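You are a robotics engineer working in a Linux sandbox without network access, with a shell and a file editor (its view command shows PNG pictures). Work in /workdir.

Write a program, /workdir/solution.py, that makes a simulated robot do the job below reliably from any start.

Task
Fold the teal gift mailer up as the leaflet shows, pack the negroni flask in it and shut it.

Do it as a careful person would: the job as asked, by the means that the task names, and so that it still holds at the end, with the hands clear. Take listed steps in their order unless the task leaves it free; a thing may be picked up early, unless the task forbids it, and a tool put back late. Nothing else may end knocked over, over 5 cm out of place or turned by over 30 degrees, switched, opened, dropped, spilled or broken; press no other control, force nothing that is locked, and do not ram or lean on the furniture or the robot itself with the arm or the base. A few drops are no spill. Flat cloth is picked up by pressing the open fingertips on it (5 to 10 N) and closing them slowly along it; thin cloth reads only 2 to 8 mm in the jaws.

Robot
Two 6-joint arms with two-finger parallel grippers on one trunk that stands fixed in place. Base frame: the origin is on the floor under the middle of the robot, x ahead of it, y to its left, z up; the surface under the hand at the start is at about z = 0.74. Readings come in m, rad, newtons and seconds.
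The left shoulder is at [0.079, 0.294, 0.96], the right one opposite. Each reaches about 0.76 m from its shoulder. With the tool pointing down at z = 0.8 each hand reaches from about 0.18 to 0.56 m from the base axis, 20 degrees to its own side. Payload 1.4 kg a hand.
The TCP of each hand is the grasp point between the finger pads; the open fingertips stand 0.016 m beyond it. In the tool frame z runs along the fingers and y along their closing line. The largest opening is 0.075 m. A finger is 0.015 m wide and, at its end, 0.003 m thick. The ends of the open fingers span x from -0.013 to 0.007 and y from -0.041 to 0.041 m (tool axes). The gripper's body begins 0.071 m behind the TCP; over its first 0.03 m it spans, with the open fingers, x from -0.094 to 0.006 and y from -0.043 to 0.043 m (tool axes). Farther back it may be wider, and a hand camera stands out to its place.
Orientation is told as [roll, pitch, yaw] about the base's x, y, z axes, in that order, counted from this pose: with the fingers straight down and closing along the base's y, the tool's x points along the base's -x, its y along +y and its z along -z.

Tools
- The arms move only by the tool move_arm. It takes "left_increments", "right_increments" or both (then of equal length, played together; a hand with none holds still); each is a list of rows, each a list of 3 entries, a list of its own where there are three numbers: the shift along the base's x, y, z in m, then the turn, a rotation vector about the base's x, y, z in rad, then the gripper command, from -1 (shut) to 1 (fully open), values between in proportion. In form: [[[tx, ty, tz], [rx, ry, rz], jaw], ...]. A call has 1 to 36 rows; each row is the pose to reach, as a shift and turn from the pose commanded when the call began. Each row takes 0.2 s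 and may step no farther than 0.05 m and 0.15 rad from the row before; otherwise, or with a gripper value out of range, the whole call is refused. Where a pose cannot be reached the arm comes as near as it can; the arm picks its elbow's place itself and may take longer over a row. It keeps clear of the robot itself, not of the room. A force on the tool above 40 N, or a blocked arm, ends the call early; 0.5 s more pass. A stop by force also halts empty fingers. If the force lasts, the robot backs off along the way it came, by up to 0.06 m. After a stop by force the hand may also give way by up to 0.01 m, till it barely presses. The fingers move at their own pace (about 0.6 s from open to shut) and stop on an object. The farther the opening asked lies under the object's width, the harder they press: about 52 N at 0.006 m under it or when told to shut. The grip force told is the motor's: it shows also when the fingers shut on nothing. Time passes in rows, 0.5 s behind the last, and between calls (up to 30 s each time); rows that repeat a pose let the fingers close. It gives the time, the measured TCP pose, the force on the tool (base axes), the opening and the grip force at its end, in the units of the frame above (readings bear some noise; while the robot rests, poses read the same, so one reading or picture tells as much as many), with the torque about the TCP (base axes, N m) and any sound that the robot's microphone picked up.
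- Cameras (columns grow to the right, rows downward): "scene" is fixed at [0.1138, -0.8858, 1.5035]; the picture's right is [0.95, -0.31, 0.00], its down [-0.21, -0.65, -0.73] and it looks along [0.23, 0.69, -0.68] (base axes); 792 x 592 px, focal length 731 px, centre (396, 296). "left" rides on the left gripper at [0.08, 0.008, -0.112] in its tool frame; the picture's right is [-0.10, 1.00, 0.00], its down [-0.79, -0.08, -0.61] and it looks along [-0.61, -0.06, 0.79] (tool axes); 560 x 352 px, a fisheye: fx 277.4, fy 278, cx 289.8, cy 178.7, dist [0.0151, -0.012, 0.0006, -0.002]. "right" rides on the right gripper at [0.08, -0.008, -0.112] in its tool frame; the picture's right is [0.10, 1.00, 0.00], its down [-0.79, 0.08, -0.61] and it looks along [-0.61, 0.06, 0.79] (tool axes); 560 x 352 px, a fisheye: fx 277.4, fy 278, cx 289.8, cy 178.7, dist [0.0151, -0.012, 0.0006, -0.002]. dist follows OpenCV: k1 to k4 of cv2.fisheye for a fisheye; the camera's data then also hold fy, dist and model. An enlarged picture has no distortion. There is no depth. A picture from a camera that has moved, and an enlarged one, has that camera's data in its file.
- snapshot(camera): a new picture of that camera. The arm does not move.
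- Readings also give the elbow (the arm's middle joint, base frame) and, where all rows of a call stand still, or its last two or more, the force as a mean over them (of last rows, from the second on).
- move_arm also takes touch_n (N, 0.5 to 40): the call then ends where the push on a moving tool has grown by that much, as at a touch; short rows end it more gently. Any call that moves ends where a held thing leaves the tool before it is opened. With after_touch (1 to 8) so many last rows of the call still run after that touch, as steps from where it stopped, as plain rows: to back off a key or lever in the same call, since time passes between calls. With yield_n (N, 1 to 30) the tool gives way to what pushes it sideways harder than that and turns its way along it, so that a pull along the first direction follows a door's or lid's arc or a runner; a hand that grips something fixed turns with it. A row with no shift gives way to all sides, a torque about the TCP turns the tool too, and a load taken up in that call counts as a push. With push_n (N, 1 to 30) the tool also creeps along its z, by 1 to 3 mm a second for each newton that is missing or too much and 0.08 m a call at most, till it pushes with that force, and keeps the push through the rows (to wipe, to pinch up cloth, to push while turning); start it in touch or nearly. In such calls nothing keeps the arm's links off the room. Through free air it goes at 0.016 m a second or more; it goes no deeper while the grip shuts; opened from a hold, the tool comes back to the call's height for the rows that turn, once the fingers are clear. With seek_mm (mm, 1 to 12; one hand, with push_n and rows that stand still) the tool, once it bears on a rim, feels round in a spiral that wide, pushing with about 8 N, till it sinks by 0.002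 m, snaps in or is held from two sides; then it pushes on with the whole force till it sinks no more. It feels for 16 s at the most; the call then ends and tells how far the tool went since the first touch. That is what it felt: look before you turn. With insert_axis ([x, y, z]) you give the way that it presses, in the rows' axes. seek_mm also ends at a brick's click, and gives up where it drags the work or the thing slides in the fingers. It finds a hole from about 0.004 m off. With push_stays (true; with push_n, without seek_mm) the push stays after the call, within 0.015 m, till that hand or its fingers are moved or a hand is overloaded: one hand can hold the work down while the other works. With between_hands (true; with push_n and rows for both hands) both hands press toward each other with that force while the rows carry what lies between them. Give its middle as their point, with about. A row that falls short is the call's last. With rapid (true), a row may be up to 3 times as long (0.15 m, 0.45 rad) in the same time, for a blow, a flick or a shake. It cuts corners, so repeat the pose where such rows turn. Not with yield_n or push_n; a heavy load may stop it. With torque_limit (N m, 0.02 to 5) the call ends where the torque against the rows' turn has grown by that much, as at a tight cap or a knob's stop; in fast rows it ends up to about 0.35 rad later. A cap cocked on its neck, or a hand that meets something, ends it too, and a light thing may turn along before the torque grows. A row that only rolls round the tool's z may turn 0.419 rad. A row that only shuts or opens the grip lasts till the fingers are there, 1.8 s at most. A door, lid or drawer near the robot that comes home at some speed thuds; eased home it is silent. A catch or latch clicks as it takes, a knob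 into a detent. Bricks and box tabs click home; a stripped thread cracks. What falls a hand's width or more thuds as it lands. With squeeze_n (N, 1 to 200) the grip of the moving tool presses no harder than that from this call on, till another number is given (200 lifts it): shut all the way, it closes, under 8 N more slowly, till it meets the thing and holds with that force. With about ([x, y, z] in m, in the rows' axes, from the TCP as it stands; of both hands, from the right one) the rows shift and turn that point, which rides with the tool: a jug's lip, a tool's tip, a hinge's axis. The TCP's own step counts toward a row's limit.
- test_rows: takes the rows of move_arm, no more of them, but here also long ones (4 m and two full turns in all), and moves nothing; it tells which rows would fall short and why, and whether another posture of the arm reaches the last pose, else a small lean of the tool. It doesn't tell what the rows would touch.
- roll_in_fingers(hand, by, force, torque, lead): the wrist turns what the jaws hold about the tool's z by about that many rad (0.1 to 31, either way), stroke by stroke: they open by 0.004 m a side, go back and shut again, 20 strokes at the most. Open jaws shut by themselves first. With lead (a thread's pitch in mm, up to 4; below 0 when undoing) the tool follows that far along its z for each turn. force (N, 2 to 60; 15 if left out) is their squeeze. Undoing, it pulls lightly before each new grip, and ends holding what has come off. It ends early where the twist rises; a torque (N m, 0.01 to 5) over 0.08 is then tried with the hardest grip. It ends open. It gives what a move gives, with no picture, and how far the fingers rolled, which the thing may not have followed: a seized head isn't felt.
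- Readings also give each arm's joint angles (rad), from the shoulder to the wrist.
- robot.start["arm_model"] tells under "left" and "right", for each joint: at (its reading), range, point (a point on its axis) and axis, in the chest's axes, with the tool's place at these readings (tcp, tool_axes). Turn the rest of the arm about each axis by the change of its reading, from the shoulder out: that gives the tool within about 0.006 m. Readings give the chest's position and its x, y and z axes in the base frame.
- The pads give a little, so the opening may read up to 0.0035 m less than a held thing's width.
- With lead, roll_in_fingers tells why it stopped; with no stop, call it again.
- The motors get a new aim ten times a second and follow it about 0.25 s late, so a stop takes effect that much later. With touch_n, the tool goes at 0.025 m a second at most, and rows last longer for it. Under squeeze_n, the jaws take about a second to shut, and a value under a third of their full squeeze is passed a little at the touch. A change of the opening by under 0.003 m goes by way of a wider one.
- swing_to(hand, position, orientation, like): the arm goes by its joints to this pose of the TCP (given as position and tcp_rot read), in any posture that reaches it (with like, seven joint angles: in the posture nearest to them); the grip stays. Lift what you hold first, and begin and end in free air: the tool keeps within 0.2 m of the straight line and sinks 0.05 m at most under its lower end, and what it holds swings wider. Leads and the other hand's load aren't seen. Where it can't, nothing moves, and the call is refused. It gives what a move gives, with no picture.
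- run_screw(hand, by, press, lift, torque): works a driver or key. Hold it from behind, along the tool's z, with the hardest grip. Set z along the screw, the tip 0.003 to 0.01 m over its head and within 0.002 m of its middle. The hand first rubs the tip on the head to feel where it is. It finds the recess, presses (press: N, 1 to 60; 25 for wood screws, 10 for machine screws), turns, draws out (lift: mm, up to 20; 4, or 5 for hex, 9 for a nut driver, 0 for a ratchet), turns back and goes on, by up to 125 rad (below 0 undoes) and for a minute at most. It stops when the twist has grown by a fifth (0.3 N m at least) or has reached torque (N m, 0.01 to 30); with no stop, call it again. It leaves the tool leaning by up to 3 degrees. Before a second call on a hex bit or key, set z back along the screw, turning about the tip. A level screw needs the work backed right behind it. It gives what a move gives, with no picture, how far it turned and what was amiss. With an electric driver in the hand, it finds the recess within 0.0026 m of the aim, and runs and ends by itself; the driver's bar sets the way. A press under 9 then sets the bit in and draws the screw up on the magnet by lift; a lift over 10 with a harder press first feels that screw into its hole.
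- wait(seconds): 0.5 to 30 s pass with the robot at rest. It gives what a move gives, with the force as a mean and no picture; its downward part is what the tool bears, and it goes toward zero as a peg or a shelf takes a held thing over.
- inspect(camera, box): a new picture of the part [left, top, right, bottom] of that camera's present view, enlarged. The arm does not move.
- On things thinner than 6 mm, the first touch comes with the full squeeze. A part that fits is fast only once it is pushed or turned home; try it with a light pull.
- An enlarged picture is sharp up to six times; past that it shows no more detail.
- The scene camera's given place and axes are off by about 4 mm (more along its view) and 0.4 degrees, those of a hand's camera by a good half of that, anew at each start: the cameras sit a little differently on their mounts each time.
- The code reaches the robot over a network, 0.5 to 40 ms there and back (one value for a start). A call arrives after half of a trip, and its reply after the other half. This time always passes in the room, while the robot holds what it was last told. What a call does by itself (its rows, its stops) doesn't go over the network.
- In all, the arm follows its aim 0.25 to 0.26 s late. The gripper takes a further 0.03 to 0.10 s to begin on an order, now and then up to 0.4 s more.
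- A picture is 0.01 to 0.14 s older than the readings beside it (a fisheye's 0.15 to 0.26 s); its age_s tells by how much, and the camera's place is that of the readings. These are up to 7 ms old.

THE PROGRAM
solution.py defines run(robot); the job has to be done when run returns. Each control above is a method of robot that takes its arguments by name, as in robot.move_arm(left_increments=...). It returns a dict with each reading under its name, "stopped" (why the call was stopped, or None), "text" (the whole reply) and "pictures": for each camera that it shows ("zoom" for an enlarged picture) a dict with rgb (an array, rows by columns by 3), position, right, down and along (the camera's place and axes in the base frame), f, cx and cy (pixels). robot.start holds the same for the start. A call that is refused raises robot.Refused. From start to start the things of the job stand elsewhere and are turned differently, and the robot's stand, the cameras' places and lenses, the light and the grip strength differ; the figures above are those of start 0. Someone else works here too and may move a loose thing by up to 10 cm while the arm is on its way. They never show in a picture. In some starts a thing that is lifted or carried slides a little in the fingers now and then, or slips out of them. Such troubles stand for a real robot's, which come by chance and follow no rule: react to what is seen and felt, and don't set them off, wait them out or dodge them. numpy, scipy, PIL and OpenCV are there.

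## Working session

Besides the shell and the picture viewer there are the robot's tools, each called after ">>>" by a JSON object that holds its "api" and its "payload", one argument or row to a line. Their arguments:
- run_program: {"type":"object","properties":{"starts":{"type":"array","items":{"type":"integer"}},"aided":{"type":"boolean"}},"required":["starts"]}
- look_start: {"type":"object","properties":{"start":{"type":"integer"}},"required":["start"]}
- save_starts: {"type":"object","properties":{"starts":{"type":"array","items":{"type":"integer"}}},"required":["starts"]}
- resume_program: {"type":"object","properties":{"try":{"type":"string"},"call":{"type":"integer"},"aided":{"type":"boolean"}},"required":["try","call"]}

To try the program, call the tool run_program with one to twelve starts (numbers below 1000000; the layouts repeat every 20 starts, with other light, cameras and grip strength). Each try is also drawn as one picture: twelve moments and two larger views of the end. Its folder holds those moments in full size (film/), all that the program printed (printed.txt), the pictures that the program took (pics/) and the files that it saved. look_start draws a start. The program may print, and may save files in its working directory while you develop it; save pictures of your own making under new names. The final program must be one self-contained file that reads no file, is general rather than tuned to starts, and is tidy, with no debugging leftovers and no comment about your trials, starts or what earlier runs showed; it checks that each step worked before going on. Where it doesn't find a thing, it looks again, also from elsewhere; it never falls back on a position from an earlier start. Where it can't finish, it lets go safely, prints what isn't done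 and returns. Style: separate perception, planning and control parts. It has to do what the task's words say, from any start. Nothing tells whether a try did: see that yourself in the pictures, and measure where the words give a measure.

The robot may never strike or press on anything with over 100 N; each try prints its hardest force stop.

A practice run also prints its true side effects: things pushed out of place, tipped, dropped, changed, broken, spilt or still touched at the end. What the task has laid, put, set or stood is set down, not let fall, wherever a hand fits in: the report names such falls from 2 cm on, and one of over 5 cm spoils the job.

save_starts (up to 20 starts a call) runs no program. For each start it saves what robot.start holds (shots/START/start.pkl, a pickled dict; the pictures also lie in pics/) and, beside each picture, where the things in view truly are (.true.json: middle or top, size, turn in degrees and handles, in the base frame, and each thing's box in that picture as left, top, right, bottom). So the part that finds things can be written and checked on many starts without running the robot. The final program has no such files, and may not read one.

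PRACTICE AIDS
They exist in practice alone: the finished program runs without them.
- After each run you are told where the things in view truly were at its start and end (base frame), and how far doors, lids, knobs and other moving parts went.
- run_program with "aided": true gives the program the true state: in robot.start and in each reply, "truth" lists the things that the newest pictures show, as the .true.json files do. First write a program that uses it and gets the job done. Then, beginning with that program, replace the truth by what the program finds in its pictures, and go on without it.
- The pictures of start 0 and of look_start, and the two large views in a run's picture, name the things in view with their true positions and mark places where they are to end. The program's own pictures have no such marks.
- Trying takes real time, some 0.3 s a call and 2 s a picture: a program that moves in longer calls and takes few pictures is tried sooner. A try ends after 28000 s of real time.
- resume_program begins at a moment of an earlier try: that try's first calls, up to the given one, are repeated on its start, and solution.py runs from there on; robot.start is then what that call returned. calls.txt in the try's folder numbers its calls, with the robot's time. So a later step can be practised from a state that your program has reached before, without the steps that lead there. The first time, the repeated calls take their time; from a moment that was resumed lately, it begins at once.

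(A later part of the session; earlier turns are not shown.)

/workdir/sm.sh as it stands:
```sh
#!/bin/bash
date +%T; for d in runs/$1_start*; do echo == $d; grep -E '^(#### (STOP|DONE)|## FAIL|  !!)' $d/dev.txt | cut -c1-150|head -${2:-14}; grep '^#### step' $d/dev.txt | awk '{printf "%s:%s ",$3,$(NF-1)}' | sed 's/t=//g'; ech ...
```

>>> {"api": "run_program", "payload": {
  "starts": [0,1,3,4,6,7,12,19],
  "aided": true
}}

```text
start 0: the program ran to its end; ended at 718 s after 445 calls; force stops 0; side effects: none; picture: runs/084_start0/film.png
truly, at the start (base frame, m): teal gift mailer middle [0.29, -0.026, 0.741], turned -94.0 degrees; negroni flask middle [0.45, 0.341, 0.753], turned 97.0 degrees; teal gift mailer inside top [0.294, -0.026, 0.743], turned -94.0 degrees; teal gift mailer left inner wall middle [0.303, 0.156, 0.741], turned to 0.0 degrees (shut 90.0, open 0.0); teal gift mailer left wall top middle [0.301, 0.126, 0.741], turned to 0.0 degrees (shut 90.0, open 0.0); teal gift mailer left outer wall middle [0.299, 0.095, 0.741], turned to -0.0 degrees (shut 90.0, open 0.0); teal gift mailer left back ear middle [0.378, 0.082, 0.741], turned to 0.0 degrees (shut 90.0, open 0.0); teal gift mailer right outer wall middle [0.282, -0.146, 0.741], turned to -0.0 degrees (shut 90.0, open 0.0); teal gift mailer right front ear middle [0.203, -0.133, 0.741], turned to -0.0 degrees (shut 90.0, open 0.0); teal gift mailer front wall middle [0.209, -0.02, 0.741], turned to 0.0 degrees (shut 90.0, open 0.0); teal gift mailer left front ear middle [0.218, 0.093, 0.741], turned to -0.0 degrees (shut 90.0, open 0.0); teal gift mailer right wall top middle [0.28, -0.177, 0.741], turned to 0.0 degrees (shut 90.0, open 0.0); teal gift mailer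 left lid wing middle [0.459, 0.065, 0.741], turned to 0.0 degrees (shut 90.0, open 0.0); teal gift mailer right back ear middle [0.363, -0.144, 0.741], turned to 0.0 degrees (shut 90.0, open 0.0); teal gift mailer back wall middle [0.372, -0.031, 0.741], turned to -0.0 degrees (shut 90.0, open 0.0); teal gift mailer right inner wall middle [0.278, -0.207, 0.741], turned to 0.0 degrees (shut 90.0, open 0.0)
truly, at the end (base frame, m): teal gift mailer right wall top middle [0.385, -0.014, 0.796], turned to 92.6 degrees (shut 90.0, open 0.0); teal gift mailer left wall top middle [0.348, 0.163, 0.796], turned to 90.2 degrees (shut 90.0, open 0.0); teal gift mailer right front ear middle [0.352, -0.021, 0.77], turned to 89.4 degrees (shut 90.0, open 0.0); teal gift mailer left front ear middle [0.316, 0.156, 0.77], turned to 89.4 degrees (shut 90.0, open 0.0); teal gift mailer right lid wing middle [0.383, -0.006, 0.774], turned to 88.9 degrees (shut 90.0, open 0.0); teal gift mailer right outer wall middle [0.385, -0.017, 0.769], turned to 89.5 degrees (shut 90.0, open 0.0); teal gift mailer right inner wall middle [0.384, -0.01, 0.769], turned to 86.7 degrees (shut 90.0, open 0.0); teal gift mailer left lid wing middle [0.35, 0.155, 0.774], turned to 88.9 degrees (shut 90.0, open 0.0); teal gift mailer left outer wall middle [0.347, 0.166, 0.769], turned to 89.5 degrees (shut 90.0, open 0.0); teal gift mailer left inner wall middle [0.349, 0.159, 0.769], turned to 89.1 degrees (shut 90.0, open 0.0); teal gift mailer lid middle [0.366, 0.074, 0.794], turned to 91.2 degrees (shut 90.0, open 0.0); teal gift mailer front wall middle [0.311, 0.063, 0.769], turned to 84.8 degrees (shut 90.0, open 0.0); teal gift mailer tuck flap middle [0.316, 0.064, 0.768], turned to 88.2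 degrees (shut 90.0, open 0.0); teal gift mailer back wall middle [0.418, 0.085, 0.769], turned to 91.3 degrees (shut 90.0, open 0.0)
truly, parts that move: teal gift mailer left inner wall turns from 90 (shut) to 0 (open) degrees: 0 at the start, -1.5 to 109.5 on the way, 89.1 at the end; teal gift mailer left wall top turns from 90 (shut) to 0 (open) degrees: 0 at the start, -1.5 to 97.3 on the way, 90.2 at the end; teal gift mailer left outer wall turns from 90 (shut) to 0 (open) degrees: -0 at the start, -3.6 to 89.9 on the way, 89.5 at the end; teal gift mailer left back ear turns from 90 (shut) to 0 (open) degrees: 0 at the start, -2.7 to 132.2 on the way, 89.5 at the end; teal gift mailer right outer wall turns from 90 (shut) to 0 (open) degrees: -0 at the start, -0 to 90.5 on the way, 89.5 at the end; teal gift mailer right front ear turns from 90 (shut) to 0 (open) degrees: -0 at the start, -12.9 to 139.8 on the way, 89.4 at the end; teal gift mailer front wall turns from 90 (shut) to 0 (open) degrees: 0 at the start, 0 to 141 on the way, 84.8 at the end; teal gift mailer left front ear turns from 90 (shut) to 0 (open) degrees: -0 at the start, -15.7 to 131.8 on the way, 89.4 at the end

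start 1: the program ran to its end; ended at 794 s after 485 calls; force stops 0; side effects: none; picture: runs/084_start1/film.png
truly, at the start (base frame, m): teal gift mailer middle [0.278, -0.068, 0.741], turned -120.0 degrees; negroni flask middle [0.375, 0.255, 0.753], turned -74.0 degrees; teal gift mailer inside top [0.281, -0.07, 0.743], turned -120.0 degrees; teal gift mailer back wall middle [0.349, -0.108, 0.741], turned to -0.0 degrees (shut 90.0, open 0.0); teal gift mailer lid middle [0.418, -0.148, 0.741], turned to -0.0 degrees (shut 90.0, open 0.0); teal gift mailer left inner wall middle [0.368, 0.091, 0.741], turned to 0.0 degrees (shut 90.0, open 0.0); teal gift mailer left front ear middle [0.265, 0.071, 0.741], turned to -0.0 degrees (shut 90.0, open 0.0); teal gift mailer left wall top middle [0.353, 0.064, 0.741], turned to 0.0 degrees (shut 90.0, open 0.0); teal gift mailer right lid wing middle [0.368, -0.237, 0.741], turned to 0.0 degrees (shut 90.0, open 0.0); teal gift mailer right back ear middle [0.291, -0.206, 0.741], turned to 0.0 degrees (shut 90.0, open 0.0); teal gift mailer left outer wall middle [0.338, 0.037, 0.741], turned to -0.0 degrees (shut 90.0, open 0.0); teal gift mailer tuck flap middle [0.484, -0.186, 0.741], turned to -0.0 degrees (shut 90.0, open 0.0); teal gift mailer right outer wall middle [0.218, -0.173, 0.741], turned to -0.0 degrees (shut 90.0, open 0.0); teal gift mailer left lid wing middle [0.469, -0.06, 0.741], turned to 0.0 degrees (shut 90.0, open 0.0); teal gift mailer left back ear middle [0.404, -0.009, 0.741], turned to 0.0 degrees (shut 90.0, open 0.0); teal gift mailer right wall top middle [0.203, -0.199, 0.741], turned to 0.0 degrees (shut 90.0, open 0.0)
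truly, at the end (base frame, m): teal gift mailer middle [0.406, 0.085, 0.741], turned -101.0 degrees; negroni flask middle [0.4, 0.084, 0.756], turned 170.0 degrees; teal gift mailer inside top [0.41, 0.085, 0.743], turned -101.0 degrees; teal gift mailer tuck flap middle [0.351, 0.096, 0.862], turned to -1.9 degrees (shut 90.0, open 0.0); teal gift mailer left lid wing middle [0.421, 0.167, 0.806], turned to 87.9 degrees (shut 90.0, open 0.0); teal gift mailer left wall top middle [0.424, 0.174, 0.797], turned to 83.1 degrees (shut 90.0, open 0.0); teal gift mailer right lid wing middle [0.388, 0.005, 0.806], turned to 87.9 degrees (shut 90.0, open 0.0); teal gift mailer right wall top middle [0.388, -0.003, 0.796], turned to 92.0 degrees (shut 90.0, open 0.0); teal gift mailer left front ear middle [0.392, 0.18, 0.77], turned to 89.4 degrees (shut 90.0, open 0.0); teal gift mailer left outer wall middle [0.425, 0.177, 0.769], turned to 89.5 degrees (shut 90.0, open 0.0); teal gift mailer left inner wall middle [0.423, 0.17, 0.77], turned to 96.1 degrees (shut 90.0, open 0.0); teal gift mailer right front ear middle [0.356, 0.003, 0.77], turned to 89.4 degrees (shut 90.0, open 0.0); teal gift mailer lid middle [0.415, 0.084, 0.823], turned to 59.6 degrees (shut 90.0, open 0.0); teal gift mailer right outer wall middle [0.388, -0.006, 0.769], turned to 89.5 degrees (shut 90.0, open 0.0); teal gift mailer right inner wall middle [0.389, 0.001, 0.769], turned to 87.3 degrees (shut 90.0, open 0.0); teal gift mailer front wall middle [0.351, 0.097, 0.768], turned to 84.4 degrees (shut 90.0, open 0.0)
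truly, parts that move: teal gift mailer back wall turns from 90 (shut) to 0 (open) degrees: -0 at the start, -0 to 137.1 on the way, 89.9 at the end; teal gift mailer lid turns from 90 (shut) to 0 (open) degrees: -0 at the start, -2.7 to 94.6 on the way, 59.6 at the end; teal gift mailer left inner wall turns from 90 (shut) to 0 (open) degrees: 0 at the start, -1.5 to 111.9 on the way, 96.1 at the end; teal gift mailer left front ear turns from 90 (shut) to 0 (open) degrees: -0 at the start, -12.3 to 138 on the way, 89.4 at the end; teal gift mailer left wall top turns from 90 (shut) to 0 (open) degrees: 0 at the start, -1.6 to 93.2 on the way, 83.1 at the end; teal gift mailer right lid wing turns from 90 (shut) to 0 (open) degrees: 0 at the start, 0 to 149.5 on the way, 87.9 at the end; teal gift mailer right back ear turns from 90 (shut) to 0 (open) degrees: 0 at the start, -0.7 to 135.5 on the way, 89.5 at the end; teal gift mailer left outer wall turns from 90 (shut) to 0 (open) degrees: -0 at the start, -3.4 to 90.5 on the way, 89.5 at the end

start 3: the program ran to its end; ended at 119 s after 97 calls; force stops 0; side effects: gift is still touched; gift left front ear is still touched; picture: runs/084_start3/film.png
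truly, at the start (base frame, m): teal gift mailer middle [0.431, -0.011, 0.741], turned -53.0 degrees; negroni flask middle [0.429, 0.241, 0.753], turned -36.0 degrees; teal gift mailer inside top [0.434, -0.008, 0.743], turned -53.0 degrees; teal gift mailer front wall middle [0.366, -0.06, 0.741], turned to 0.0 degrees (shut 90.0, open 0.0); teal gift mailer left front ear middle [0.299, 0.032, 0.741], turned to -0.0 degrees (shut 90.0, open 0.0); teal gift mailer right front ear middle [0.435, -0.15, 0.741], turned to -0.0 degrees (shut 90.0, open 0.0); teal gift mailer left inner wall middle [0.322, 0.135, 0.741], turned to 0.0 degrees (shut 90.0, open 0.0); teal gift mailer left outer wall middle [0.359, 0.086, 0.741], turned to -0.0 degrees (shut 90.0, open 0.0); teal gift mailer left wall top middle [0.34, 0.11, 0.741], turned to 0.0 degrees (shut 90.0, open 0.0); teal gift mailer right outer wall middle [0.504, -0.108, 0.741], turned to -0.0 degrees (shut 90.0, open 0.0); teal gift mailer right wall top middle [0.523, -0.132, 0.741], turned to 0.0 degrees (shut 90.0, open 0.0); teal gift mailer back wall middle [0.497, 0.038, 0.741], turned to -0.0 degrees (shut 90.0, open 0.0); teal gift mailer left back ear middle [0.427, 0.128, 0.741], turned to 0.0 degrees (shut 90.0, open 0.0); teal gift mailer right inner wall middle [0.541, -0.156, 0.741], turned to 0.0 degrees (shut 90.0, open 0.0); teal gift mailer right back ear middle [0.564, -0.053, 0.741], turned to 0.0 degrees (shut 90.0, open 0.0); teal gift mailer left lid wing middle [0.5, 0.168, 0.741], turned to 0.0 degrees (shut 90.0, open 0.0)
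truly, at the end (base frame, m): teal gift mailer middle [0.406, 0.017, 0.741], turned -81.0 degrees; negroni flask middle [0.347, 0.424, 0.753], turned -90.0 degrees; teal gift mailer inside top [0.41, 0.017, 0.743], turned -81.0 degrees; teal gift mailer left front ear middle [0.311, 0.107, 0.761], turned to 53.6 degrees (shut 90.0, open 0.0); teal gift mailer front wall middle [0.326, 0.004, 0.742], turned to 1.5 degrees (shut 90.0, open 0.0); teal gift mailer right outer wall middle [0.425, -0.103, 0.742], turned to 0.3 degrees (shut 90.0, open 0.0); teal gift mailer right front ear middle [0.345, -0.108, 0.742], turned to 0.2 degrees (shut 90.0, open 0.0); teal gift mailer left outer wall middle [0.387, 0.136, 0.742], turned to 0.0 degrees (shut 90.0, open 0.0); teal gift mailer left wall top middle [0.382, 0.167, 0.742], turned to 0.2 degrees (shut 90.0, open 0.0); teal gift mailer right wall top middle [0.43, -0.133, 0.742], turned to 0.2 degrees (shut 90.0, open 0.0); teal gift mailer left inner wall middle [0.378, 0.196, 0.742], turned to -0.0 degrees (shut 90.0, open 0.0); teal gift mailer back wall middle [0.487, 0.029, 0.742], turned to -0.0 degrees (shut 90.0, open 0.0); teal gift mailer right back ear middle [0.503, -0.083, 0.742], turned to 0.3 degrees (shut 90.0, open 0.0); teal gift mailer right inner wall middle [0.435, -0.163, 0.742], turned to -0.0 degrees (shut 90.0, open 0.0); teal gift mailer left back ear middle [0.468, 0.141, 0.742], turned to 0.0 degrees (shut 90.0, open 0.0); teal gift mailer lid middle [0.566, 0.042, 0.742], turned to -0.0 degrees (shut 90.0, open 0.0)
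truly, parts that move: teal gift mailer front wall turns from 90 (shut) to 0 (open) degrees: 0 at the start, 0 to 2.4 on the way, 1.5 at the end; teal gift mailer left front ear turns from 90 (shut) to 0 (open) degrees: -0 at the start, -0 to 75.2 on the way, 53.6 at the end; teal gift mailer right front ear turns from 90 (shut) to 0 (open) degrees: -0 at the start, -0.1 to 0.2 on the way, 0.2 at the end; teal gift mailer left inner wall turns from 90 (shut) to 0 (open) degrees: 0 at the start, 0 to 0 on the way, -0 at the end; teal gift mailer left outer wall turns from 90 (shut) to 0 (open) degrees: -0 at the start, -0 to -0 on the way, 0 at the end; teal gift mailer left wall top turns from 90 (shut) to 0 (open) degrees: 0 at the start, 0 to 0.2 on the way, 0.2 at the end; teal gift mailer right outer wall turns from 90 (shut) to 0 (open) degrees: -0 at the start, -0 to 0.3 on the way, 0.3 at the end; teal gift mailer right wall top turns from 90 (shut) to 0 (open) degrees: 0 at the start, 0 to 0.3 on the way, 0.2 at the end

start 4: the program ran to its end; ended at 114 s after 102 calls; force stops 0; side effects: gift is still touched; gift left front ear is still touched; picture: runs/084_start4/film.png
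truly, at the start (base frame, m): teal gift mailer middle [0.343, -0.178, 0.741], turned -65.0 degrees; negroni flask middle [0.522, 0.067, 0.753], turned 84.0 degrees; teal gift mailer inside top [0.347, -0.177, 0.743], turned -65.0 degrees; teal gift mailer right front ear middle [0.318, -0.315, 0.741], turned to -0.0 degrees (shut 90.0, open 0.0); teal gift mailer left inner wall middle [0.267, -0.013, 0.741], turned to 0.0 degrees (shut 90.0, open 0.0); teal gift mailer left wall top middle [0.279, -0.041, 0.741], turned to 0.0 degrees (shut 90.0, open 0.0); teal gift mailer front wall middle [0.269, -0.212, 0.741], turned to 0.0 degrees (shut 90.0, open 0.0); teal gift mailer left outer wall middle [0.292, -0.069, 0.741], turned to -0.0 degrees (shut 90.0, open 0.0); teal gift mailer right outer wall middle [0.394, -0.288, 0.741], turned to -0.0 degrees (shut 90.0, open 0.0); teal gift mailer right wall top middle [0.407, -0.316, 0.741], turned to 0.0 degrees (shut 90.0, open 0.0); teal gift mailer left back ear middle [0.368, -0.042, 0.741], turned to 0.0 degrees (shut 90.0, open 0.0); teal gift mailer right inner wall middle [0.42, -0.344, 0.741], turned to 0.0 degrees (shut 90.0, open 0.0); teal gift mailer left front ear middle [0.223, -0.109, 0.741], turned to -0.0 degrees (shut 90.0, open 0.0); teal gift mailer right back ear middle [0.464, -0.248, 0.741], turned to 0.0 degrees (shut 90.0, open 0.0); teal gift mailer left lid wing middle [0.448, -0.018, 0.741], turned to 0.0 degrees (shut 90.0, open 0.0); teal gift mailer back wall middle [0.417, -0.144, 0.741], turned to -0.0 degrees (shut 90.0, open 0.0)
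truly, at the end (base frame, m): teal gift mailer middle [0.386, 0.035, 0.741], turned -90.0 degrees; negroni flask middle [0.561, 0.329, 0.753], turned 92.0 degrees; teal gift mailer inside top [0.39, 0.035, 0.743], turned -90.0 degrees; teal gift mailer left front ear middle [0.307, 0.142, 0.758], turned to 42.1 degrees (shut 90.0, open 0.0); teal gift mailer front wall middle [0.305, 0.035, 0.742], turned to 1.1 degrees (shut 90.0, open 0.0); teal gift mailer right outer wall middle [0.386, -0.086, 0.741], turned to 0.0 degrees (shut 90.0, open 0.0); teal gift mailer left outer wall middle [0.387, 0.156, 0.742], turned to 0.0 degrees (shut 90.0, open 0.0); teal gift mailer right front ear middle [0.306, -0.079, 0.742], turned to 0.1 degrees (shut 90.0, open 0.0); teal gift mailer left wall top middle [0.387, 0.187, 0.742], turned to 0.5 degrees (shut 90.0, open 0.0); teal gift mailer back wall middle [0.468, 0.034, 0.742], turned to -0.0 degrees (shut 90.0, open 0.0); teal gift mailer left inner wall middle [0.387, 0.217, 0.742], turned to -0.0 degrees (shut 90.0, open 0.0); teal gift mailer right wall top middle [0.386, -0.117, 0.742], turned to 0.4 degrees (shut 90.0, open 0.0); teal gift mailer right back ear middle [0.466, -0.079, 0.742], turned to 0.2 degrees (shut 90.0, open 0.0); teal gift mailer right inner wall middle [0.386, -0.147, 0.742], turned to 0.0 degrees (shut 90.0, open 0.0); teal gift mailer left back ear middle [0.467, 0.148, 0.742], turned to 0.1 degrees (shut 90.0, open 0.0); teal gift mailer lid middle [0.548, 0.034, 0.742], turned to -0.0 degrees (shut 90.0, open 0.0)
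truly, parts that move: teal gift mailer right front ear turns from 90 (shut) to 0 (open) degrees: -0 at the start, -0 to 0.1 on the way, 0.1 at the end; teal gift mailer left inner wall turns from 90 (shut) to 0 (open) degrees: 0 at the start, 0 to 0 on the way, -0 at the end; teal gift mailer left wall top turns from 90 (shut) to 0 (open) degrees: 0 at the start, 0 to 0.7 on the way, 0.5 at the end; teal gift mailer front wall turns from 90 (shut) to 0 (open) degrees: 0 at the start, 0 to 1.1 on the way, 1.1 at the end; teal gift mailer left outer wall turns from 90 (shut) to 0 (open) degrees: -0 at the start, -0.1 to -0 on the way, 0 at the end; teal gift mailer right outer wall turns from 90 (shut) to 0 (open) degrees: -0 at the start, -0 to -0 on the way, 0 at the end; teal gift mailer right wall top turns from 90 (shut) to 0 (open) degrees: 0 at the start, 0 to 0.5 on the way, 0.4 at the end; teal gift mailer left back ear turns from 90 (shut) to 0 (open) degrees: 0 at the start, 0 to 0.1 on the way, 0.1 at the end

start 6: the program ran to its end; ended at 533 s after 338 calls; force stops 0; side effects: gift left inner is still touched; picture: runs/084_start6/film.png
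truly, at the start (base frame, m): teal gift mailer middle [0.323, -0.154, 0.741], turned -92.0 degrees; negroni flask middle [0.421, 0.186, 0.753], turned -140.0 degrees; teal gift mailer inside top [0.327, -0.154, 0.743], turned -92.0 degrees; teal gift mailer left inner wall middle [0.328, 0.028, 0.741], turned to 0.0 degrees (shut 90.0, open 0.0); teal gift mailer left wall top middle [0.327, -0.002, 0.741], turned to 0.0 degrees (shut 90.0, open 0.0); teal gift mailer left front ear middle [0.246, -0.038, 0.741], turned to -0.0 degrees (shut 90.0, open 0.0); teal gift mailer left outer wall middle [0.327, -0.033, 0.741], turned to -0.0 degrees (shut 90.0, open 0.0); teal gift mailer left back ear middle [0.406, -0.043, 0.741], turned to 0.0 degrees (shut 90.0, open 0.0); teal gift mailer right outer wall middle [0.32, -0.275, 0.741], turned to -0.0 degrees (shut 90.0, open 0.0); teal gift mailer right wall top middle [0.319, -0.306, 0.741], turned to 0.0 degrees (shut 90.0, open 0.0); teal gift mailer right front ear middle [0.24, -0.265, 0.741], turned to -0.0 degrees (shut 90.0, open 0.0); teal gift mailer front wall middle [0.242, -0.152, 0.741], turned to 0.0 degrees (shut 90.0, open 0.0); teal gift mailer right back ear middle [0.4, -0.27, 0.741], turned to 0.0 degrees (shut 90.0, open 0.0); teal gift mailer right inner wall middle [0.318, -0.336, 0.741], turned to 0.0 degrees (shut 90.0, open 0.0); teal gift mailer back wall middle [0.405, -0.156, 0.741], turned to -0.0 degrees (shut 90.0, open 0.0); teal gift mailer left lid wing middle [0.488, -0.056, 0.741], turned to 0.0 degrees (shut 90.0, open 0.0)
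truly, at the end (base frame, m): teal gift mailer middle [0.375, 0.041, 0.741], turned -86.0 degrees; negroni flask middle [0.535, 0.367, 0.753], turned -120.0 degrees; teal gift mailer inside top [0.379, 0.041, 0.743], turned -86.0 degrees; teal gift mailer right front ear middle [0.346, -0.054, 0.771], turned to 84.3 degrees (shut 90.0, open 0.0); teal gift mailer left inner wall middle [0.367, 0.162, 0.816], turned to 27.2 degrees (shut 90.0, open 0.0); teal gift mailer front wall middle [0.317, 0.037, 0.768], turned to 81.4 degrees (shut 90.0, open 0.0); teal gift mailer left front ear middle [0.334, 0.132, 0.771], turned to 79.4 degrees (shut 90.0, open 0.0); teal gift mailer left wall top middle [0.367, 0.169, 0.787], turned to 30.5 degrees (shut 90.0, open 0.0); teal gift mailer right back ear middle [0.422, -0.051, 0.774], turned to 78.2 degrees (shut 90.0, open 0.0); teal gift mailer left outer wall middle [0.368, 0.151, 0.763], turned to 50.2 degrees (shut 90.0, open 0.0); teal gift mailer right outer wall middle [0.383, -0.08, 0.742], turned to 0.1 degrees (shut 90.0, open 0.0); teal gift mailer back wall middle [0.438, 0.045, 0.768], turned to 70.1 degrees (shut 90.0, open 0.0); teal gift mailer left back ear middle [0.41, 0.139, 0.774], turned to 75.5 degrees (shut 90.0, open 0.0); teal gift mailer right wall top middle [0.385, -0.111, 0.742], turned to 0.8 degrees (shut 90.0, open 0.0); teal gift mailer left lid wing middle [0.459, 0.148, 0.843], turned to 0.9 degrees (shut 90.0, open 0.0); teal gift mailer lid middle [0.465, 0.046, 0.843], turned to -0.1 degrees (shut 90.0, open 0.0)
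truly, parts that move: teal gift mailer left inner wall turns from 90 (shut) to 0 (open) degrees: 0 at the start, -1.5 to 51.6 on the way, 27.2 at the end; teal gift mailer left wall top turns from 90 (shut) to 0 (open) degrees: 0 at the start, -1.6 to 58.4 on the way, 30.5 at the end; teal gift mailer left front ear turns from 90 (shut) to 0 (open) degrees: -0 at the start, -16.9 to 135.8 on the way, 79.4 at the end; teal gift mailer left outer wall turns from 90 (shut) to 0 (open) degrees: -0 at the start, -3.2 to 90.4 on the way, 50.2 at the end; teal gift mailer left back ear turns from 90 (shut) to 0 (open) degrees: 0 at the start, -3.8 to 130.9 on the way, 75.5 at the end; teal gift mailer right outer wall turns from 90 (shut) to 0 (open) degrees: -0 at the start, -0 to 2.7 on the way, 0.1 at the end; teal gift mailer right wall top turns from 90 (shut) to 0 (open) degrees: 0 at the start, 0 to 1.4 on the way, 0.8 at the end; teal gift mailer right front ear turns from 90 (shut) to 0 (open) degrees: -0 at the start, -14.1 to 146.2 on the way, 84.3 at the end

start 7: the program ran to its end; ended at 588 s after 385 calls; force stops 0; side effects: none; picture: runs/084_start7/film.png
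truly, at the start (base frame, m): teal gift mailer middle [0.293, 0.015, 0.741], turned -43.0 degrees; negroni flask middle [0.306, 0.305, 0.753], turned -49.0 degrees; teal gift mailer inside top [0.296, 0.018, 0.743], turned -43.0 degrees; teal gift mailer front wall middle [0.238, -0.045, 0.741], turned to 0.0 degrees (shut 90.0, open 0.0); teal gift mailer left lid wing middle [0.328, 0.203, 0.741], turned to 0.0 degrees (shut 90.0, open 0.0); teal gift mailer right front ear middle [0.322, -0.121, 0.741], turned to -0.0 degrees (shut 90.0, open 0.0); teal gift mailer right outer wall middle [0.382, -0.067, 0.741], turned to -0.0 degrees (shut 90.0, open 0.0); teal gift mailer back wall middle [0.349, 0.075, 0.741], turned to -0.0 degrees (shut 90.0, open 0.0); teal gift mailer left back ear middle [0.264, 0.151, 0.741], turned to 0.0 degrees (shut 90.0, open 0.0); teal gift mailer left front ear middle [0.155, 0.033, 0.741], turned to -0.0 degrees (shut 90.0, open 0.0); teal gift mailer right wall top middle [0.405, -0.088, 0.741], turned to 0.0 degrees (shut 90.0, open 0.0); teal gift mailer left outer wall middle [0.204, 0.097, 0.741], turned to -0.0 degrees (shut 90.0, open 0.0); teal gift mailer right back ear middle [0.431, -0.003, 0.741], turned to 0.0 degrees (shut 90.0, open 0.0); teal gift mailer right inner wall middle [0.427, -0.109, 0.741], turned to 0.0 degrees (shut 90.0, open 0.0); teal gift mailer left wall top middle [0.181, 0.118, 0.741], turned to -0.0 degrees (shut 90.0, open 0.0); teal gift mailer lid middle [0.403, 0.133, 0.741], turned to -0.0 degrees (shut 90.0, open 0.0)
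truly, at the end (base frame, m): teal gift mailer middle [0.377, 0.136, 0.741], turned -94.0 degrees; negroni flask middle [0.324, 0.433, 0.753], turned -91.0 degrees; teal gift mailer inside top [0.381, 0.136, 0.743], turned -94.0 degrees; teal gift mailer right inner wall middle [0.367, 0.018, 0.809], turned to 67.4 degrees (shut 90.0, open 0.0); teal gift mailer left wall top middle [0.384, 0.226, 0.797], turned to 83.7 degrees (shut 90.0, open 0.0); teal gift mailer right wall top middle [0.366, 0.004, 0.785], turned to 12.4 degrees (shut 90.0, open 0.0); teal gift mailer left lid wing middle [0.437, 0.234, 0.85], turned to 0.9 degrees (shut 90.0, open 0.0); teal gift mailer left outer wall middle [0.384, 0.229, 0.769], turned to 89.5 degrees (shut 90.0, open 0.0); teal gift mailer left inner wall middle [0.383, 0.222, 0.77], turned to 95.5 degrees (shut 90.0, open 0.0); teal gift mailer right lid wing middle [0.42, 0.03, 0.85], turned to 4.2 degrees (shut 90.0, open 0.0); teal gift mailer right front ear middle [0.34, 0.047, 0.767], turned to 86.9 degrees (shut 90.0, open 0.0); teal gift mailer right outer wall middle [0.368, 0.024, 0.762], turned to 46.7 degrees (shut 90.0, open 0.0); teal gift mailer front wall middle [0.323, 0.14, 0.769], turned to 90.9 degrees (shut 90.0, open 0.0); teal gift mailer tuck flap middle [0.428, 0.132, 0.925], turned to 0.4 degrees (shut 90.0, open 0.0); teal gift mailer right back ear middle [0.4, 0.043, 0.767], turned to 86.6 degrees (shut 90.0, open 0.0); teal gift mailer lid middle [0.429, 0.132, 0.849], turned to 0.1 degrees (shut 90.0, open 0.0)
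truly, parts that move: teal gift mailer front wall turns from 90 (shut) to 0 (open) degrees: 0 at the start, 0 to 142.4 on the way, 90.9 at the end; teal gift mailer left lid wing turns from 90 (shut) to 0 (open) degrees: 0 at the start, -10.1 to 1.1 on the way, 0.9 at the end; teal gift mailer right front ear turns from 90 (shut) to 0 (open) degrees: -0 at the start, -17.1 to 147.1 on the way, 86.9 at the end; teal gift mailer right outer wall turns from 90 (shut) to 0 (open) degrees: -0 at the start, -0 to 86.3 on the way, 46.7 at the end; teal gift mailer back wall turns from 90 (shut) to 0 (open) degrees: -0 at the start, -0 to 136.7 on the way, 90.5 at the end; teal gift mailer left back ear turns from 90 (shut) to 0 (open) degrees: 0 at the start, -2.7 to 130.8 on the way, 89.5 at the end; teal gift mailer left front ear turns from 90 (shut) to 0 (open) degrees: -0 at the start, -19 to 139 on the way, 89.5 at the end; teal gift mailer right wall top turns from 90 (shut) to 0 (open) degrees: 0 at the start, -5 to 87.6 on the way, 12.4 at the end

start 12: the program ran to its end; ended at 723 s after 429 calls; force stops 2, the hardest at 40 N; side effects: none; picture: runs/084_start12/film.png
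truly, at the start (base frame, m): teal gift mailer middle [0.323, -0.146, 0.741], turned -82.0 degrees; negroni flask middle [0.437, 0.091, 0.753], turned 61.0 degrees; teal gift mailer inside top [0.327, -0.146, 0.743], turned -82.0 degrees; teal gift mailer front wall middle [0.243, -0.158, 0.741], turned to -0.0 degrees (shut 90.0, open 0.0); teal gift mailer right front ear middle [0.26, -0.27, 0.741], turned to -0.0 degrees (shut 90.0, open 0.0); teal gift mailer right outer wall middle [0.34, -0.266, 0.741], turned to -0.0 degrees (shut 90.0, open 0.0); teal gift mailer right wall top middle [0.344, -0.297, 0.741], turned to 0.0 degrees (shut 90.0, open 0.0); teal gift mailer back wall middle [0.404, -0.135, 0.741], turned to -0.0 degrees (shut 90.0, open 0.0); teal gift mailer left front ear middle [0.228, -0.045, 0.741], turned to -0.0 degrees (shut 90.0, open 0.0); teal gift mailer right back ear middle [0.418, -0.248, 0.741], turned to 0.0 degrees (shut 90.0, open 0.0); teal gift mailer left outer wall middle [0.306, -0.027, 0.741], turned to -0.0 degrees (shut 90.0, open 0.0); teal gift mailer right inner wall middle [0.349, -0.327, 0.741], turned to 0.0 degrees (shut 90.0, open 0.0); teal gift mailer left wall top middle [0.302, 0.004, 0.741], turned to 0.0 degrees (shut 90.0, open 0.0); teal gift mailer left back ear middle [0.387, -0.023, 0.741], turned to 0.0 degrees (shut 90.0, open 0.0); teal gift mailer lid middle [0.483, -0.124, 0.741], turned to -0.0 degrees (shut 90.0, open 0.0); teal gift mailer left inner wall middle [0.298, 0.034, 0.741], turned to 0.0 degrees (shut 90.0, open 0.0)
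truly, at the end (base frame, m): teal gift mailer middle [0.421, 0.065, 0.741], turned -89.0 degrees; negroni flask middle [0.402, 0.071, 0.756], turned -4.0 degrees; teal gift mailer inside top [0.425, 0.065, 0.743], turned -89.0 degrees; teal gift mailer right lid wing middle [0.452, -0.018, 0.849], turned to 85.9 degrees (shut 90.0, open 0.0); teal gift mailer left lid wing middle [0.45, 0.149, 0.849], turned to 86.1 degrees (shut 90.0, open 0.0); teal gift mailer right wall top middle [0.422, -0.025, 0.797], turned to 80.3 degrees (shut 90.0, open 0.0); teal gift mailer left wall top middle [0.42, 0.155, 0.797], turned to 84.9 degrees (shut 90.0, open 0.0); teal gift mailer tuck flap middle [0.454, 0.065, 0.92], turned to 32.7 degrees (shut 90.0, open 0.0); teal gift mailer right outer wall middle [0.422, -0.029, 0.769], turned to 89.6 degrees (shut 90.0, open 0.0); teal gift mailer right inner wall middle [0.422, -0.022, 0.771], turned to 98.9 degrees (shut 90.0, open 0.0); teal gift mailer left outer wall middle [0.42, 0.158, 0.769], turned to 89.5 degrees (shut 90.0, open 0.0); teal gift mailer left inner wall middle [0.42, 0.151, 0.77], turned to 94.3 degrees (shut 90.0, open 0.0); teal gift mailer front wall middle [0.366, 0.064, 0.769], turned to 88.4 degrees (shut 90.0, open 0.0); teal gift mailer lid middle [0.471, 0.065, 0.849], turned to 1.4 degrees (shut 90.0, open 0.0); teal gift mailer back wall middle [0.474, 0.065, 0.769], turned to 91.4 degrees (shut 90.0, open 0.0)
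truly, parts that move: teal gift mailer front wall turns from 90 (shut) to 0 (open) degrees: -0 at the start, -0 to 140.7 on the way, 88.4 at the end; teal gift mailer right front ear turns from 90 (shut) to 0 (open) degrees: -0 at the start, -12.4 to 142.9 on the way, 89.5 at the end; teal gift mailer right outer wall turns from 90 (shut) to 0 (open) degrees: -0 at the start, -0.1 to 90.4 on the way, 89.6 at the end; teal gift mailer right wall top turns from 90 (shut) to 0 (open) degrees: 0 at the start, 0 to 99.2 on the way, 80.3 at the end; teal gift mailer back wall turns from 90 (shut) to 0 (open) degrees: -0 at the start, -0.1 to 137 on the way, 91.4 at the end; teal gift mailer left front ear turns from 90 (shut) to 0 (open) degrees: -0 at the start, -15 to 135.6 on the way, 89.5 at the end; teal gift mailer right back ear turns from 90 (shut) to 0 (open) degrees: 0 at the start, -0.8 to 135 on the way, 89.5 at the end; teal gift mailer left outer wall turns from 90 (shut) to 0 (open) degrees: -0 at the start, -3.3 to 90.2 on the way, 89.5 at the end

start 19: the program ran to its end; ended at 654 s after 412 calls; force stops 0; side effects: negroni on the floor; picture: runs/084_start19/film.png
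truly, at the start (base frame, m): teal gift mailer middle [0.297, -0.099, 0.741], turned -123.0 degrees; negroni flask middle [0.605, 0.027, 0.753], turned 45.0 degrees; teal gift mailer inside top [0.301, -0.102, 0.743], turned -123.0 degrees; teal gift mailer right back ear middle [0.304, -0.238, 0.741], turned to 0.0 degrees (shut 90.0, open 0.0); teal gift mailer back wall middle [0.366, -0.144, 0.741], turned to -0.0 degrees (shut 90.0, open 0.0); teal gift mailer right lid wing middle [0.379, -0.273, 0.741], turned to 0.0 degrees (shut 90.0, open 0.0); teal gift mailer lid middle [0.433, -0.187, 0.741], turned to -0.0 degrees (shut 90.0, open 0.0); teal gift mailer right outer wall middle [0.232, -0.201, 0.741], turned to -0.0 degrees (shut 90.0, open 0.0); teal gift mailer right wall top middle [0.215, -0.227, 0.741], turned to 0.0 degrees (shut 90.0, open 0.0); teal gift mailer right inner wall middle [0.199, -0.253, 0.741], turned to 0.0 degrees (shut 90.0, open 0.0); teal gift mailer tuck flap middle [0.497, -0.228, 0.741], turned to -0.0 degrees (shut 90.0, open 0.0); teal gift mailer left back ear middle [0.426, -0.047, 0.741], turned to 0.0 degrees (shut 90.0, open 0.0); teal gift mailer left lid wing middle [0.489, -0.101, 0.741], turned to 0.0 degrees (shut 90.0, open 0.0); teal gift mailer right front ear middle [0.169, -0.152, 0.741], turned to -0.0 degrees (shut 90.0, open 0.0); teal gift mailer front wall middle [0.229, -0.056, 0.741], turned to 0.0 degrees (shut 90.0, open 0.0); door lever middle [0.502, 0.589, 1.021], turned to -0.0 degrees (shut 0.0, open 40.0)
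truly, at the end (base frame, m): teal gift mailer middle [0.337, 0.023, 0.741], turned -55.0 degrees; negroni flask middle [0.487, 0.175, 0.013], turned 136.0 degrees; teal gift mailer inside top [0.34, 0.025, 0.743], turned -55.0 degrees; teal gift mailer left lid wing middle [0.326, 0.14, 0.85], turned to 1.5 degrees (shut 90.0, open 0.0); teal gift mailer left wall top middle [0.284, 0.097, 0.797], turned to 86.3 degrees (shut 90.0, open 0.0); teal gift mailer right lid wing middle [0.444, -0.026, 0.85], turned to 1.0 degrees (shut 90.0, open 0.0); teal gift mailer right wall top middle [0.389, -0.051, 0.796], turned to 92.7 degrees (shut 90.0, open 0.0); teal gift mailer right front ear middle [0.364, -0.068, 0.768], turned to 89.5 degrees (shut 90.0, open 0.0); teal gift mailer left outer wall middle [0.282, 0.099, 0.769], turned to 89.5 degrees (shut 90.0, open 0.0); teal gift mailer right outer wall middle [0.391, -0.053, 0.769], turned to 89.5 degrees (shut 90.0, open 0.0); teal gift mailer left inner wall middle [0.287, 0.093, 0.77], turned to 92.9 degrees (shut 90.0, open 0.0); teal gift mailer right inner wall middle [0.387, -0.047, 0.769], turned to 86.6 degrees (shut 90.0, open 0.0); teal gift mailer left back ear middle [0.31, 0.115, 0.769], turned to 89.4 degrees (shut 90.0, open 0.0); teal gift mailer right back ear middle [0.415, -0.032, 0.769], turned to 89.4 degrees (shut 90.0, open 0.0); teal gift mailer tuck flap middle [0.387, 0.059, 0.925], turned to 1.0 degrees (shut 90.0, open 0.0); teal gift mailer front wall middle [0.293, -0.008, 0.769], turned to 90.2 degrees (shut 90.0, open 0.0)
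truly, parts that move: teal gift mailer right back ear turns from 90 (shut) to 0 (open) degrees: 0 at the start, -0.1 to 138.1 on the way, 89.4 at the end; teal gift mailer back wall turns from 90 (shut) to 0 (open) degrees: -0 at the start, -1.1 to 136.8 on the way, 86.8 at the end; teal gift mailer right lid wing turns from 90 (shut) to 0 (open) degrees: 0 at the start, 0 to 1.4 on the way, 1 at the end; teal gift mailer lid turns from 90 (shut) to 0 (open) degrees: -0 at the start, -0.8 to 0.9 on the way, 0.9 at the end; teal gift mailer right outer wall turns from 90 (shut) to 0 (open) degrees: -0 at the start, -0 to 90.4 on the way, 89.5 at the end; teal gift mailer right wall top turns from 90 (shut) to 0 (open) degrees: 0 at the start, 0 to 98.9 on the way, 92.7 at the end; teal gift mailer right inner wall turns from 90 (shut) to 0 (open) degrees: 0 at the start, 0 to 110.3 on the way, 86.6 at the end; teal gift mailer tuck flap turns from 90 (shut) to 0 (open) degrees: -0 at the start, -0 to 1.2 on the way, 1 at the end
```

```bash
cd /workdir && ./sm.sh 084
```

```text
16:44:56
== runs/084_start0
  !! 270 move_arm ['heard: click, click']
  !! 315 move_arm ['heard: click, click']
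  !! 406 move_arm ['stopped in row 2 (left hand): the held thing left the tool; the commanded pose is now the measured one']
#### DONE t=718 real=1301
0:0 1:9 2:27 3:62 4:86 5:137 6:184 7:236 8:294 9:352 10:433 11:503 12:543 13:568 14:592 15:616 
== runs/084_start1
  !! 272 move_arm ['heard: click, click']
  !! 322 move_arm ['heard: click, click']
## FAIL 484 shut_lid the card does not stay folded
#### STOPPED 15 shut the lid the card does not stay folded
0:0 1:9 2:28 3:68 4:93 5:145 6:193 7:246 8:306 9:365 10:448 11:529 12:574 13:598 14:635 15:661 
== runs/084_start12
  !! 36 move_arm ['stopped in row 2 (left hand): the force on the tool passed its limit at 40 N (the readings are from after the stop); the commanded 
## FAIL 36 bring_blank>drag_blank>slide an arm was stopped on its way
  !! 265 move_arm ['heard: click, click']
  !! 308 move_arm ['stopped in row 3 (left hand): the force on the tool passed its limit at 40 N (the readings are from after the stop); the commanded
## FAIL 308 roll_side>pinch_side an arm was stopped on its way
  !! 328 move_arm ['heard: click, click']
## FAIL 428 fold_flap the card does not stay folded
#### STOPPED 14 fold the tuck flap the card does not stay folded
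0:0 1:10 2:29 3:66 4:90 5:140 6:187 7:239 8:296 9:355 10:436 11:531 12:573 13:597 14:622 
== runs/084_start19
  !! 326 move_arm ['heard: click, click']
  !! 373 move_arm ['heard: click, click']
  !! 405 move_arm ['heard: thud']
## FAIL 405 pack_flask>lay_flask_in the flask has slid in the fingers
  !! 411 move_arm ["left hand out of reach, approached as far as the arm can: row 9 (row 9: the arm would meet the robot's body; short by 0.011 m and 
## FAIL 411 pack_flask>swing>swing an arm was stopped on its way
#### STOPPED 11 pack the flask an arm was stopped on its way
0:0 1:10 2:30 3:71 4:95 5:147 6:227 7:280 8:338 9:440 10:535 11:606 
== runs/084_start3
  !! 81 move_arm ["left hand out of reach, approached as far as the arm can: row 1 (row 1: the arm would meet the robot's body; short by 0.007 m and 0
## FAIL 81 raise_wall an arm was stopped on its way
  !! 82 move_arm ["left hand out of reach, approached as far as the arm can: row 2 (row 2: the arm would meet the robot's body; short by 0.019 m and 0
## FAIL 82 raise_wall>retreat an arm was stopped on its way
  !! 94 move_arm ["left hand out of reach, approached as far as the arm can: row 1 (row 1: the arm would meet the robot's body; short by 0.009 m and 0
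## FAIL 94 raise_wall an arm was stopped on its way
  !! 95 move_arm ["left hand out of reach, approached as far as the arm can: row 2 (row 2: the arm would meet the robot's body; short by 0.017 m and 0
## FAIL 95 raise_wall>retreat an arm was stopped on its way
  !! 96 move_arm ["left hand out of reach, approached as far as the arm can: row 1 (row 1: the arm would meet the robot's body; short by 0.006 m and 0
## FAIL 96 raise_wall>retreat an arm was stopped on its way
#### STOPPED 4 raise the front wall an arm was stopped on its way
0:0 1:9 2:27 3:47 4:72 
== runs/084_start4
  !! 38 move_arm ['right hand out of reach, approached as far as the arm can: row 1 (row 1: the arm would meet the other arm; short by 0.003 m and 0.0
## FAIL 38 bring_blank>drag_blank>slide an arm was stopped on its way
  !! 39 move_arm ['left hand out of reach, approached as far as the arm can: row 1 (row 1: the arm would meet the other arm; short by 0.033 m and 0.08
## FAIL 39 bring_blank>retreat an arm was stopped on its way
  !! 99 move_arm ["left hand out of reach, approached as far as the arm can: row 11 (row 11: the arm would meet the robot's body; short by 0.004 m and
## FAIL 99 raise_wall an arm was stopped on its way
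  !! 100 move_arm ["left hand out of reach, approached as far as the arm can: row 2 (row 2: the arm would meet the robot's body; short by 0.013 m and 
## FAIL 100 raise_wall>retreat an arm was stopped on its way
  !! 101 move_arm ["left hand out of reach, approached as far as the arm can: row 1 (row 1: the arm would meet the robot's body; short by 0.013 m and 
## FAIL 101 raise_wall>retreat an arm was stopped on its way
#### STOPPED 4 raise the front wall an arm was stopped on its way
0:0 1:8 2:28 3:66 4:90 
== runs/084_start6
  !! 282 move_arm ['right hand out of reach, approached as far as the arm can: row 8 (row 8: the arm would meet the other arm; short by 0.013 m and 0.
## FAIL 282 roll_side>roll_over>prop>let_go an arm was stopped on its way
  !! 308 move_arm ['right hand out of reach, approached as far as the arm can: row 8 (row 8: the arm would meet the other arm; short by 0.014 m and 0.
## FAIL 308 roll_side>roll_over>prop>let_go an arm was stopped on its way
  !! 334 move_arm ['right hand out of reach, approached as far as the arm can: row 7 (row 7: the arm would meet the other arm; short by 0.007 m and 0.
## FAIL 334 roll_side>roll_over>prop>let_go an arm was stopped on its way
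  !! 336 move_arm ['right hand out of reach, approached as far as the arm can: row 6 (row 6: the arm would meet the other arm; short by 0.009 m and 0.
## FAIL 336 roll_side>retreat an arm was stopped on its way
  !! 337 move_arm ['right hand out of reach, approached as far as the arm can: row 6 (row 6: the arm would meet the other arm; short by 0.008 m and 0.
## FAIL 337 roll_side>retreat an arm was stopped on its way
#### STOPPED 9 roll the left wall over an arm was stopped on its way
0:0 1:9 2:29 3:68 4:93 5:144 6:227 7:281 8:341 9:400 
== runs/084_start7
  !! 284 move_arm ['heard: click, click']
## FAIL 324 roll_side>roll_over>push a hand is blocked
  !! 345 move_arm ['stopped in row 2 (right hand): the held thing left the tool; the commanded pose is now the measured one']
## FAIL 352 roll_side>pinch_side>push a hand is blocked
## FAIL 379 roll_side>pinch_side>push a hand is blocked
## FAIL 384 roll_side the card does not stay folded
#### STOPPED 10 roll the right wall over the card does not stay folded
0:0 1:9 2:27 3:81 4:106 5:156 6:202 7:254 8:312 9:371 10:452 
```

```bash
cd /workdir; ls; ls src; wc src/*; cat build.sh; cat sm.sh; cat ed.py
```

```text
__pycache__
a1.py
a2.py
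a3.py
a4.py
a5.py
a6.py
a7.py
build.sh
cal1.pkl
dry.py
ed.py
fit.py
fl.py
geo.py
lay.pkl
lay.py
low.pkl
montage.py
pics
rect.py
runs
s1.py
s2.py
s3.py
s4.py
s5.py
s6.py
s7.py
s8.py
shots
show.sh
sm.sh
solution.py
src
src_old
start0
t1.py
t2.py
t3.py
t4.py
t5.py
tool.py
10_geom.py
20_arm.py
30_card.py
40_see.py
45_find.py
50_plan.py
60_ctl.py
70_job.py
base0.py
card0.py
dev.py
e1.py
e2.py
e3.py
e4.py
e5.py
e6.py
e7.py
p.py
q.py
true.py
x.py
z.py
    85    244   1874 src/10_geom.py
   186   1004   8579 src/20_arm.py
   125    709   5797 src/30_card.py
   157    892   7546 src/40_see.py
   292   1824  15777 src/45_find.py
   436   2940  20071 src/50_plan.py
   232   1318  12039 src/60_ctl.py
   599   3015  29633 src/70_job.py
    31     81   1555 src/base0.py
    64    142   4285 src/card0.py
    39    171   2373 src/dev.py
    31     84   1890 src/e1.py
    34    103   1962 src/e2.py
    22     44   1668 src/e3.py
    18     66   1259 src/e4.py
    20     69   1538 src/e5.py
     2      3     42 src/e6.py
    10     27    806 src/e7.py
   169    486  11962 src/p.py
    58    127   4351 src/q.py
     1      1     10 src/true.py
    29     90   1909 src/x.py
    50    188   3327 src/z.py
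  2690  13628 140253 total
#!/bin/bash
# build.sh [-s run call] files...
cd /workdir; S=""
if [ "$1" = -s ]; then S=$(ls runs/$2*/state_$3.pkl); echo $S; shift 3; fi
cat src/[0-9]*.py src/dev.py "$@" > solution.py
[ -n "$S" ] && python3 -c "import base64,zlib;print('STATE=%r'%base64.b64encode(zlib.compress(open('$S','rb').read())).decode())" >> solution.py
python3 -m py_compile solution.py
#!/bin/bash
date +%T; for d in runs/$1_start*; do echo == $d; grep -E '^(#### (STOP|DONE)|## FAIL|  !!)' $d/dev.txt | cut -c1-150|head -${2:-14}; grep '^#### step' $d/dev.txt | awk '{printf "%s:%s ",$3,$(NF-1)}' | sed 's/t=//g'; echo; done
import sys
def ed(f,*pairs):
    f=[x for x in __import__('glob').glob('src/%s*.py'%f)][0];s=open(f).read()
    for a,b in zip(pairs[::2],pairs[1::2]):
        if isinstance(a,tuple):
            i=s.index(a[0]);j=s.index(a[1],i+1);s=s[:i]+b+s[j:]
        else:
            assert s.count(a)==1,(s.count(a),a);s=s.replace(a,b)
    open(f,'w').write(s)
```

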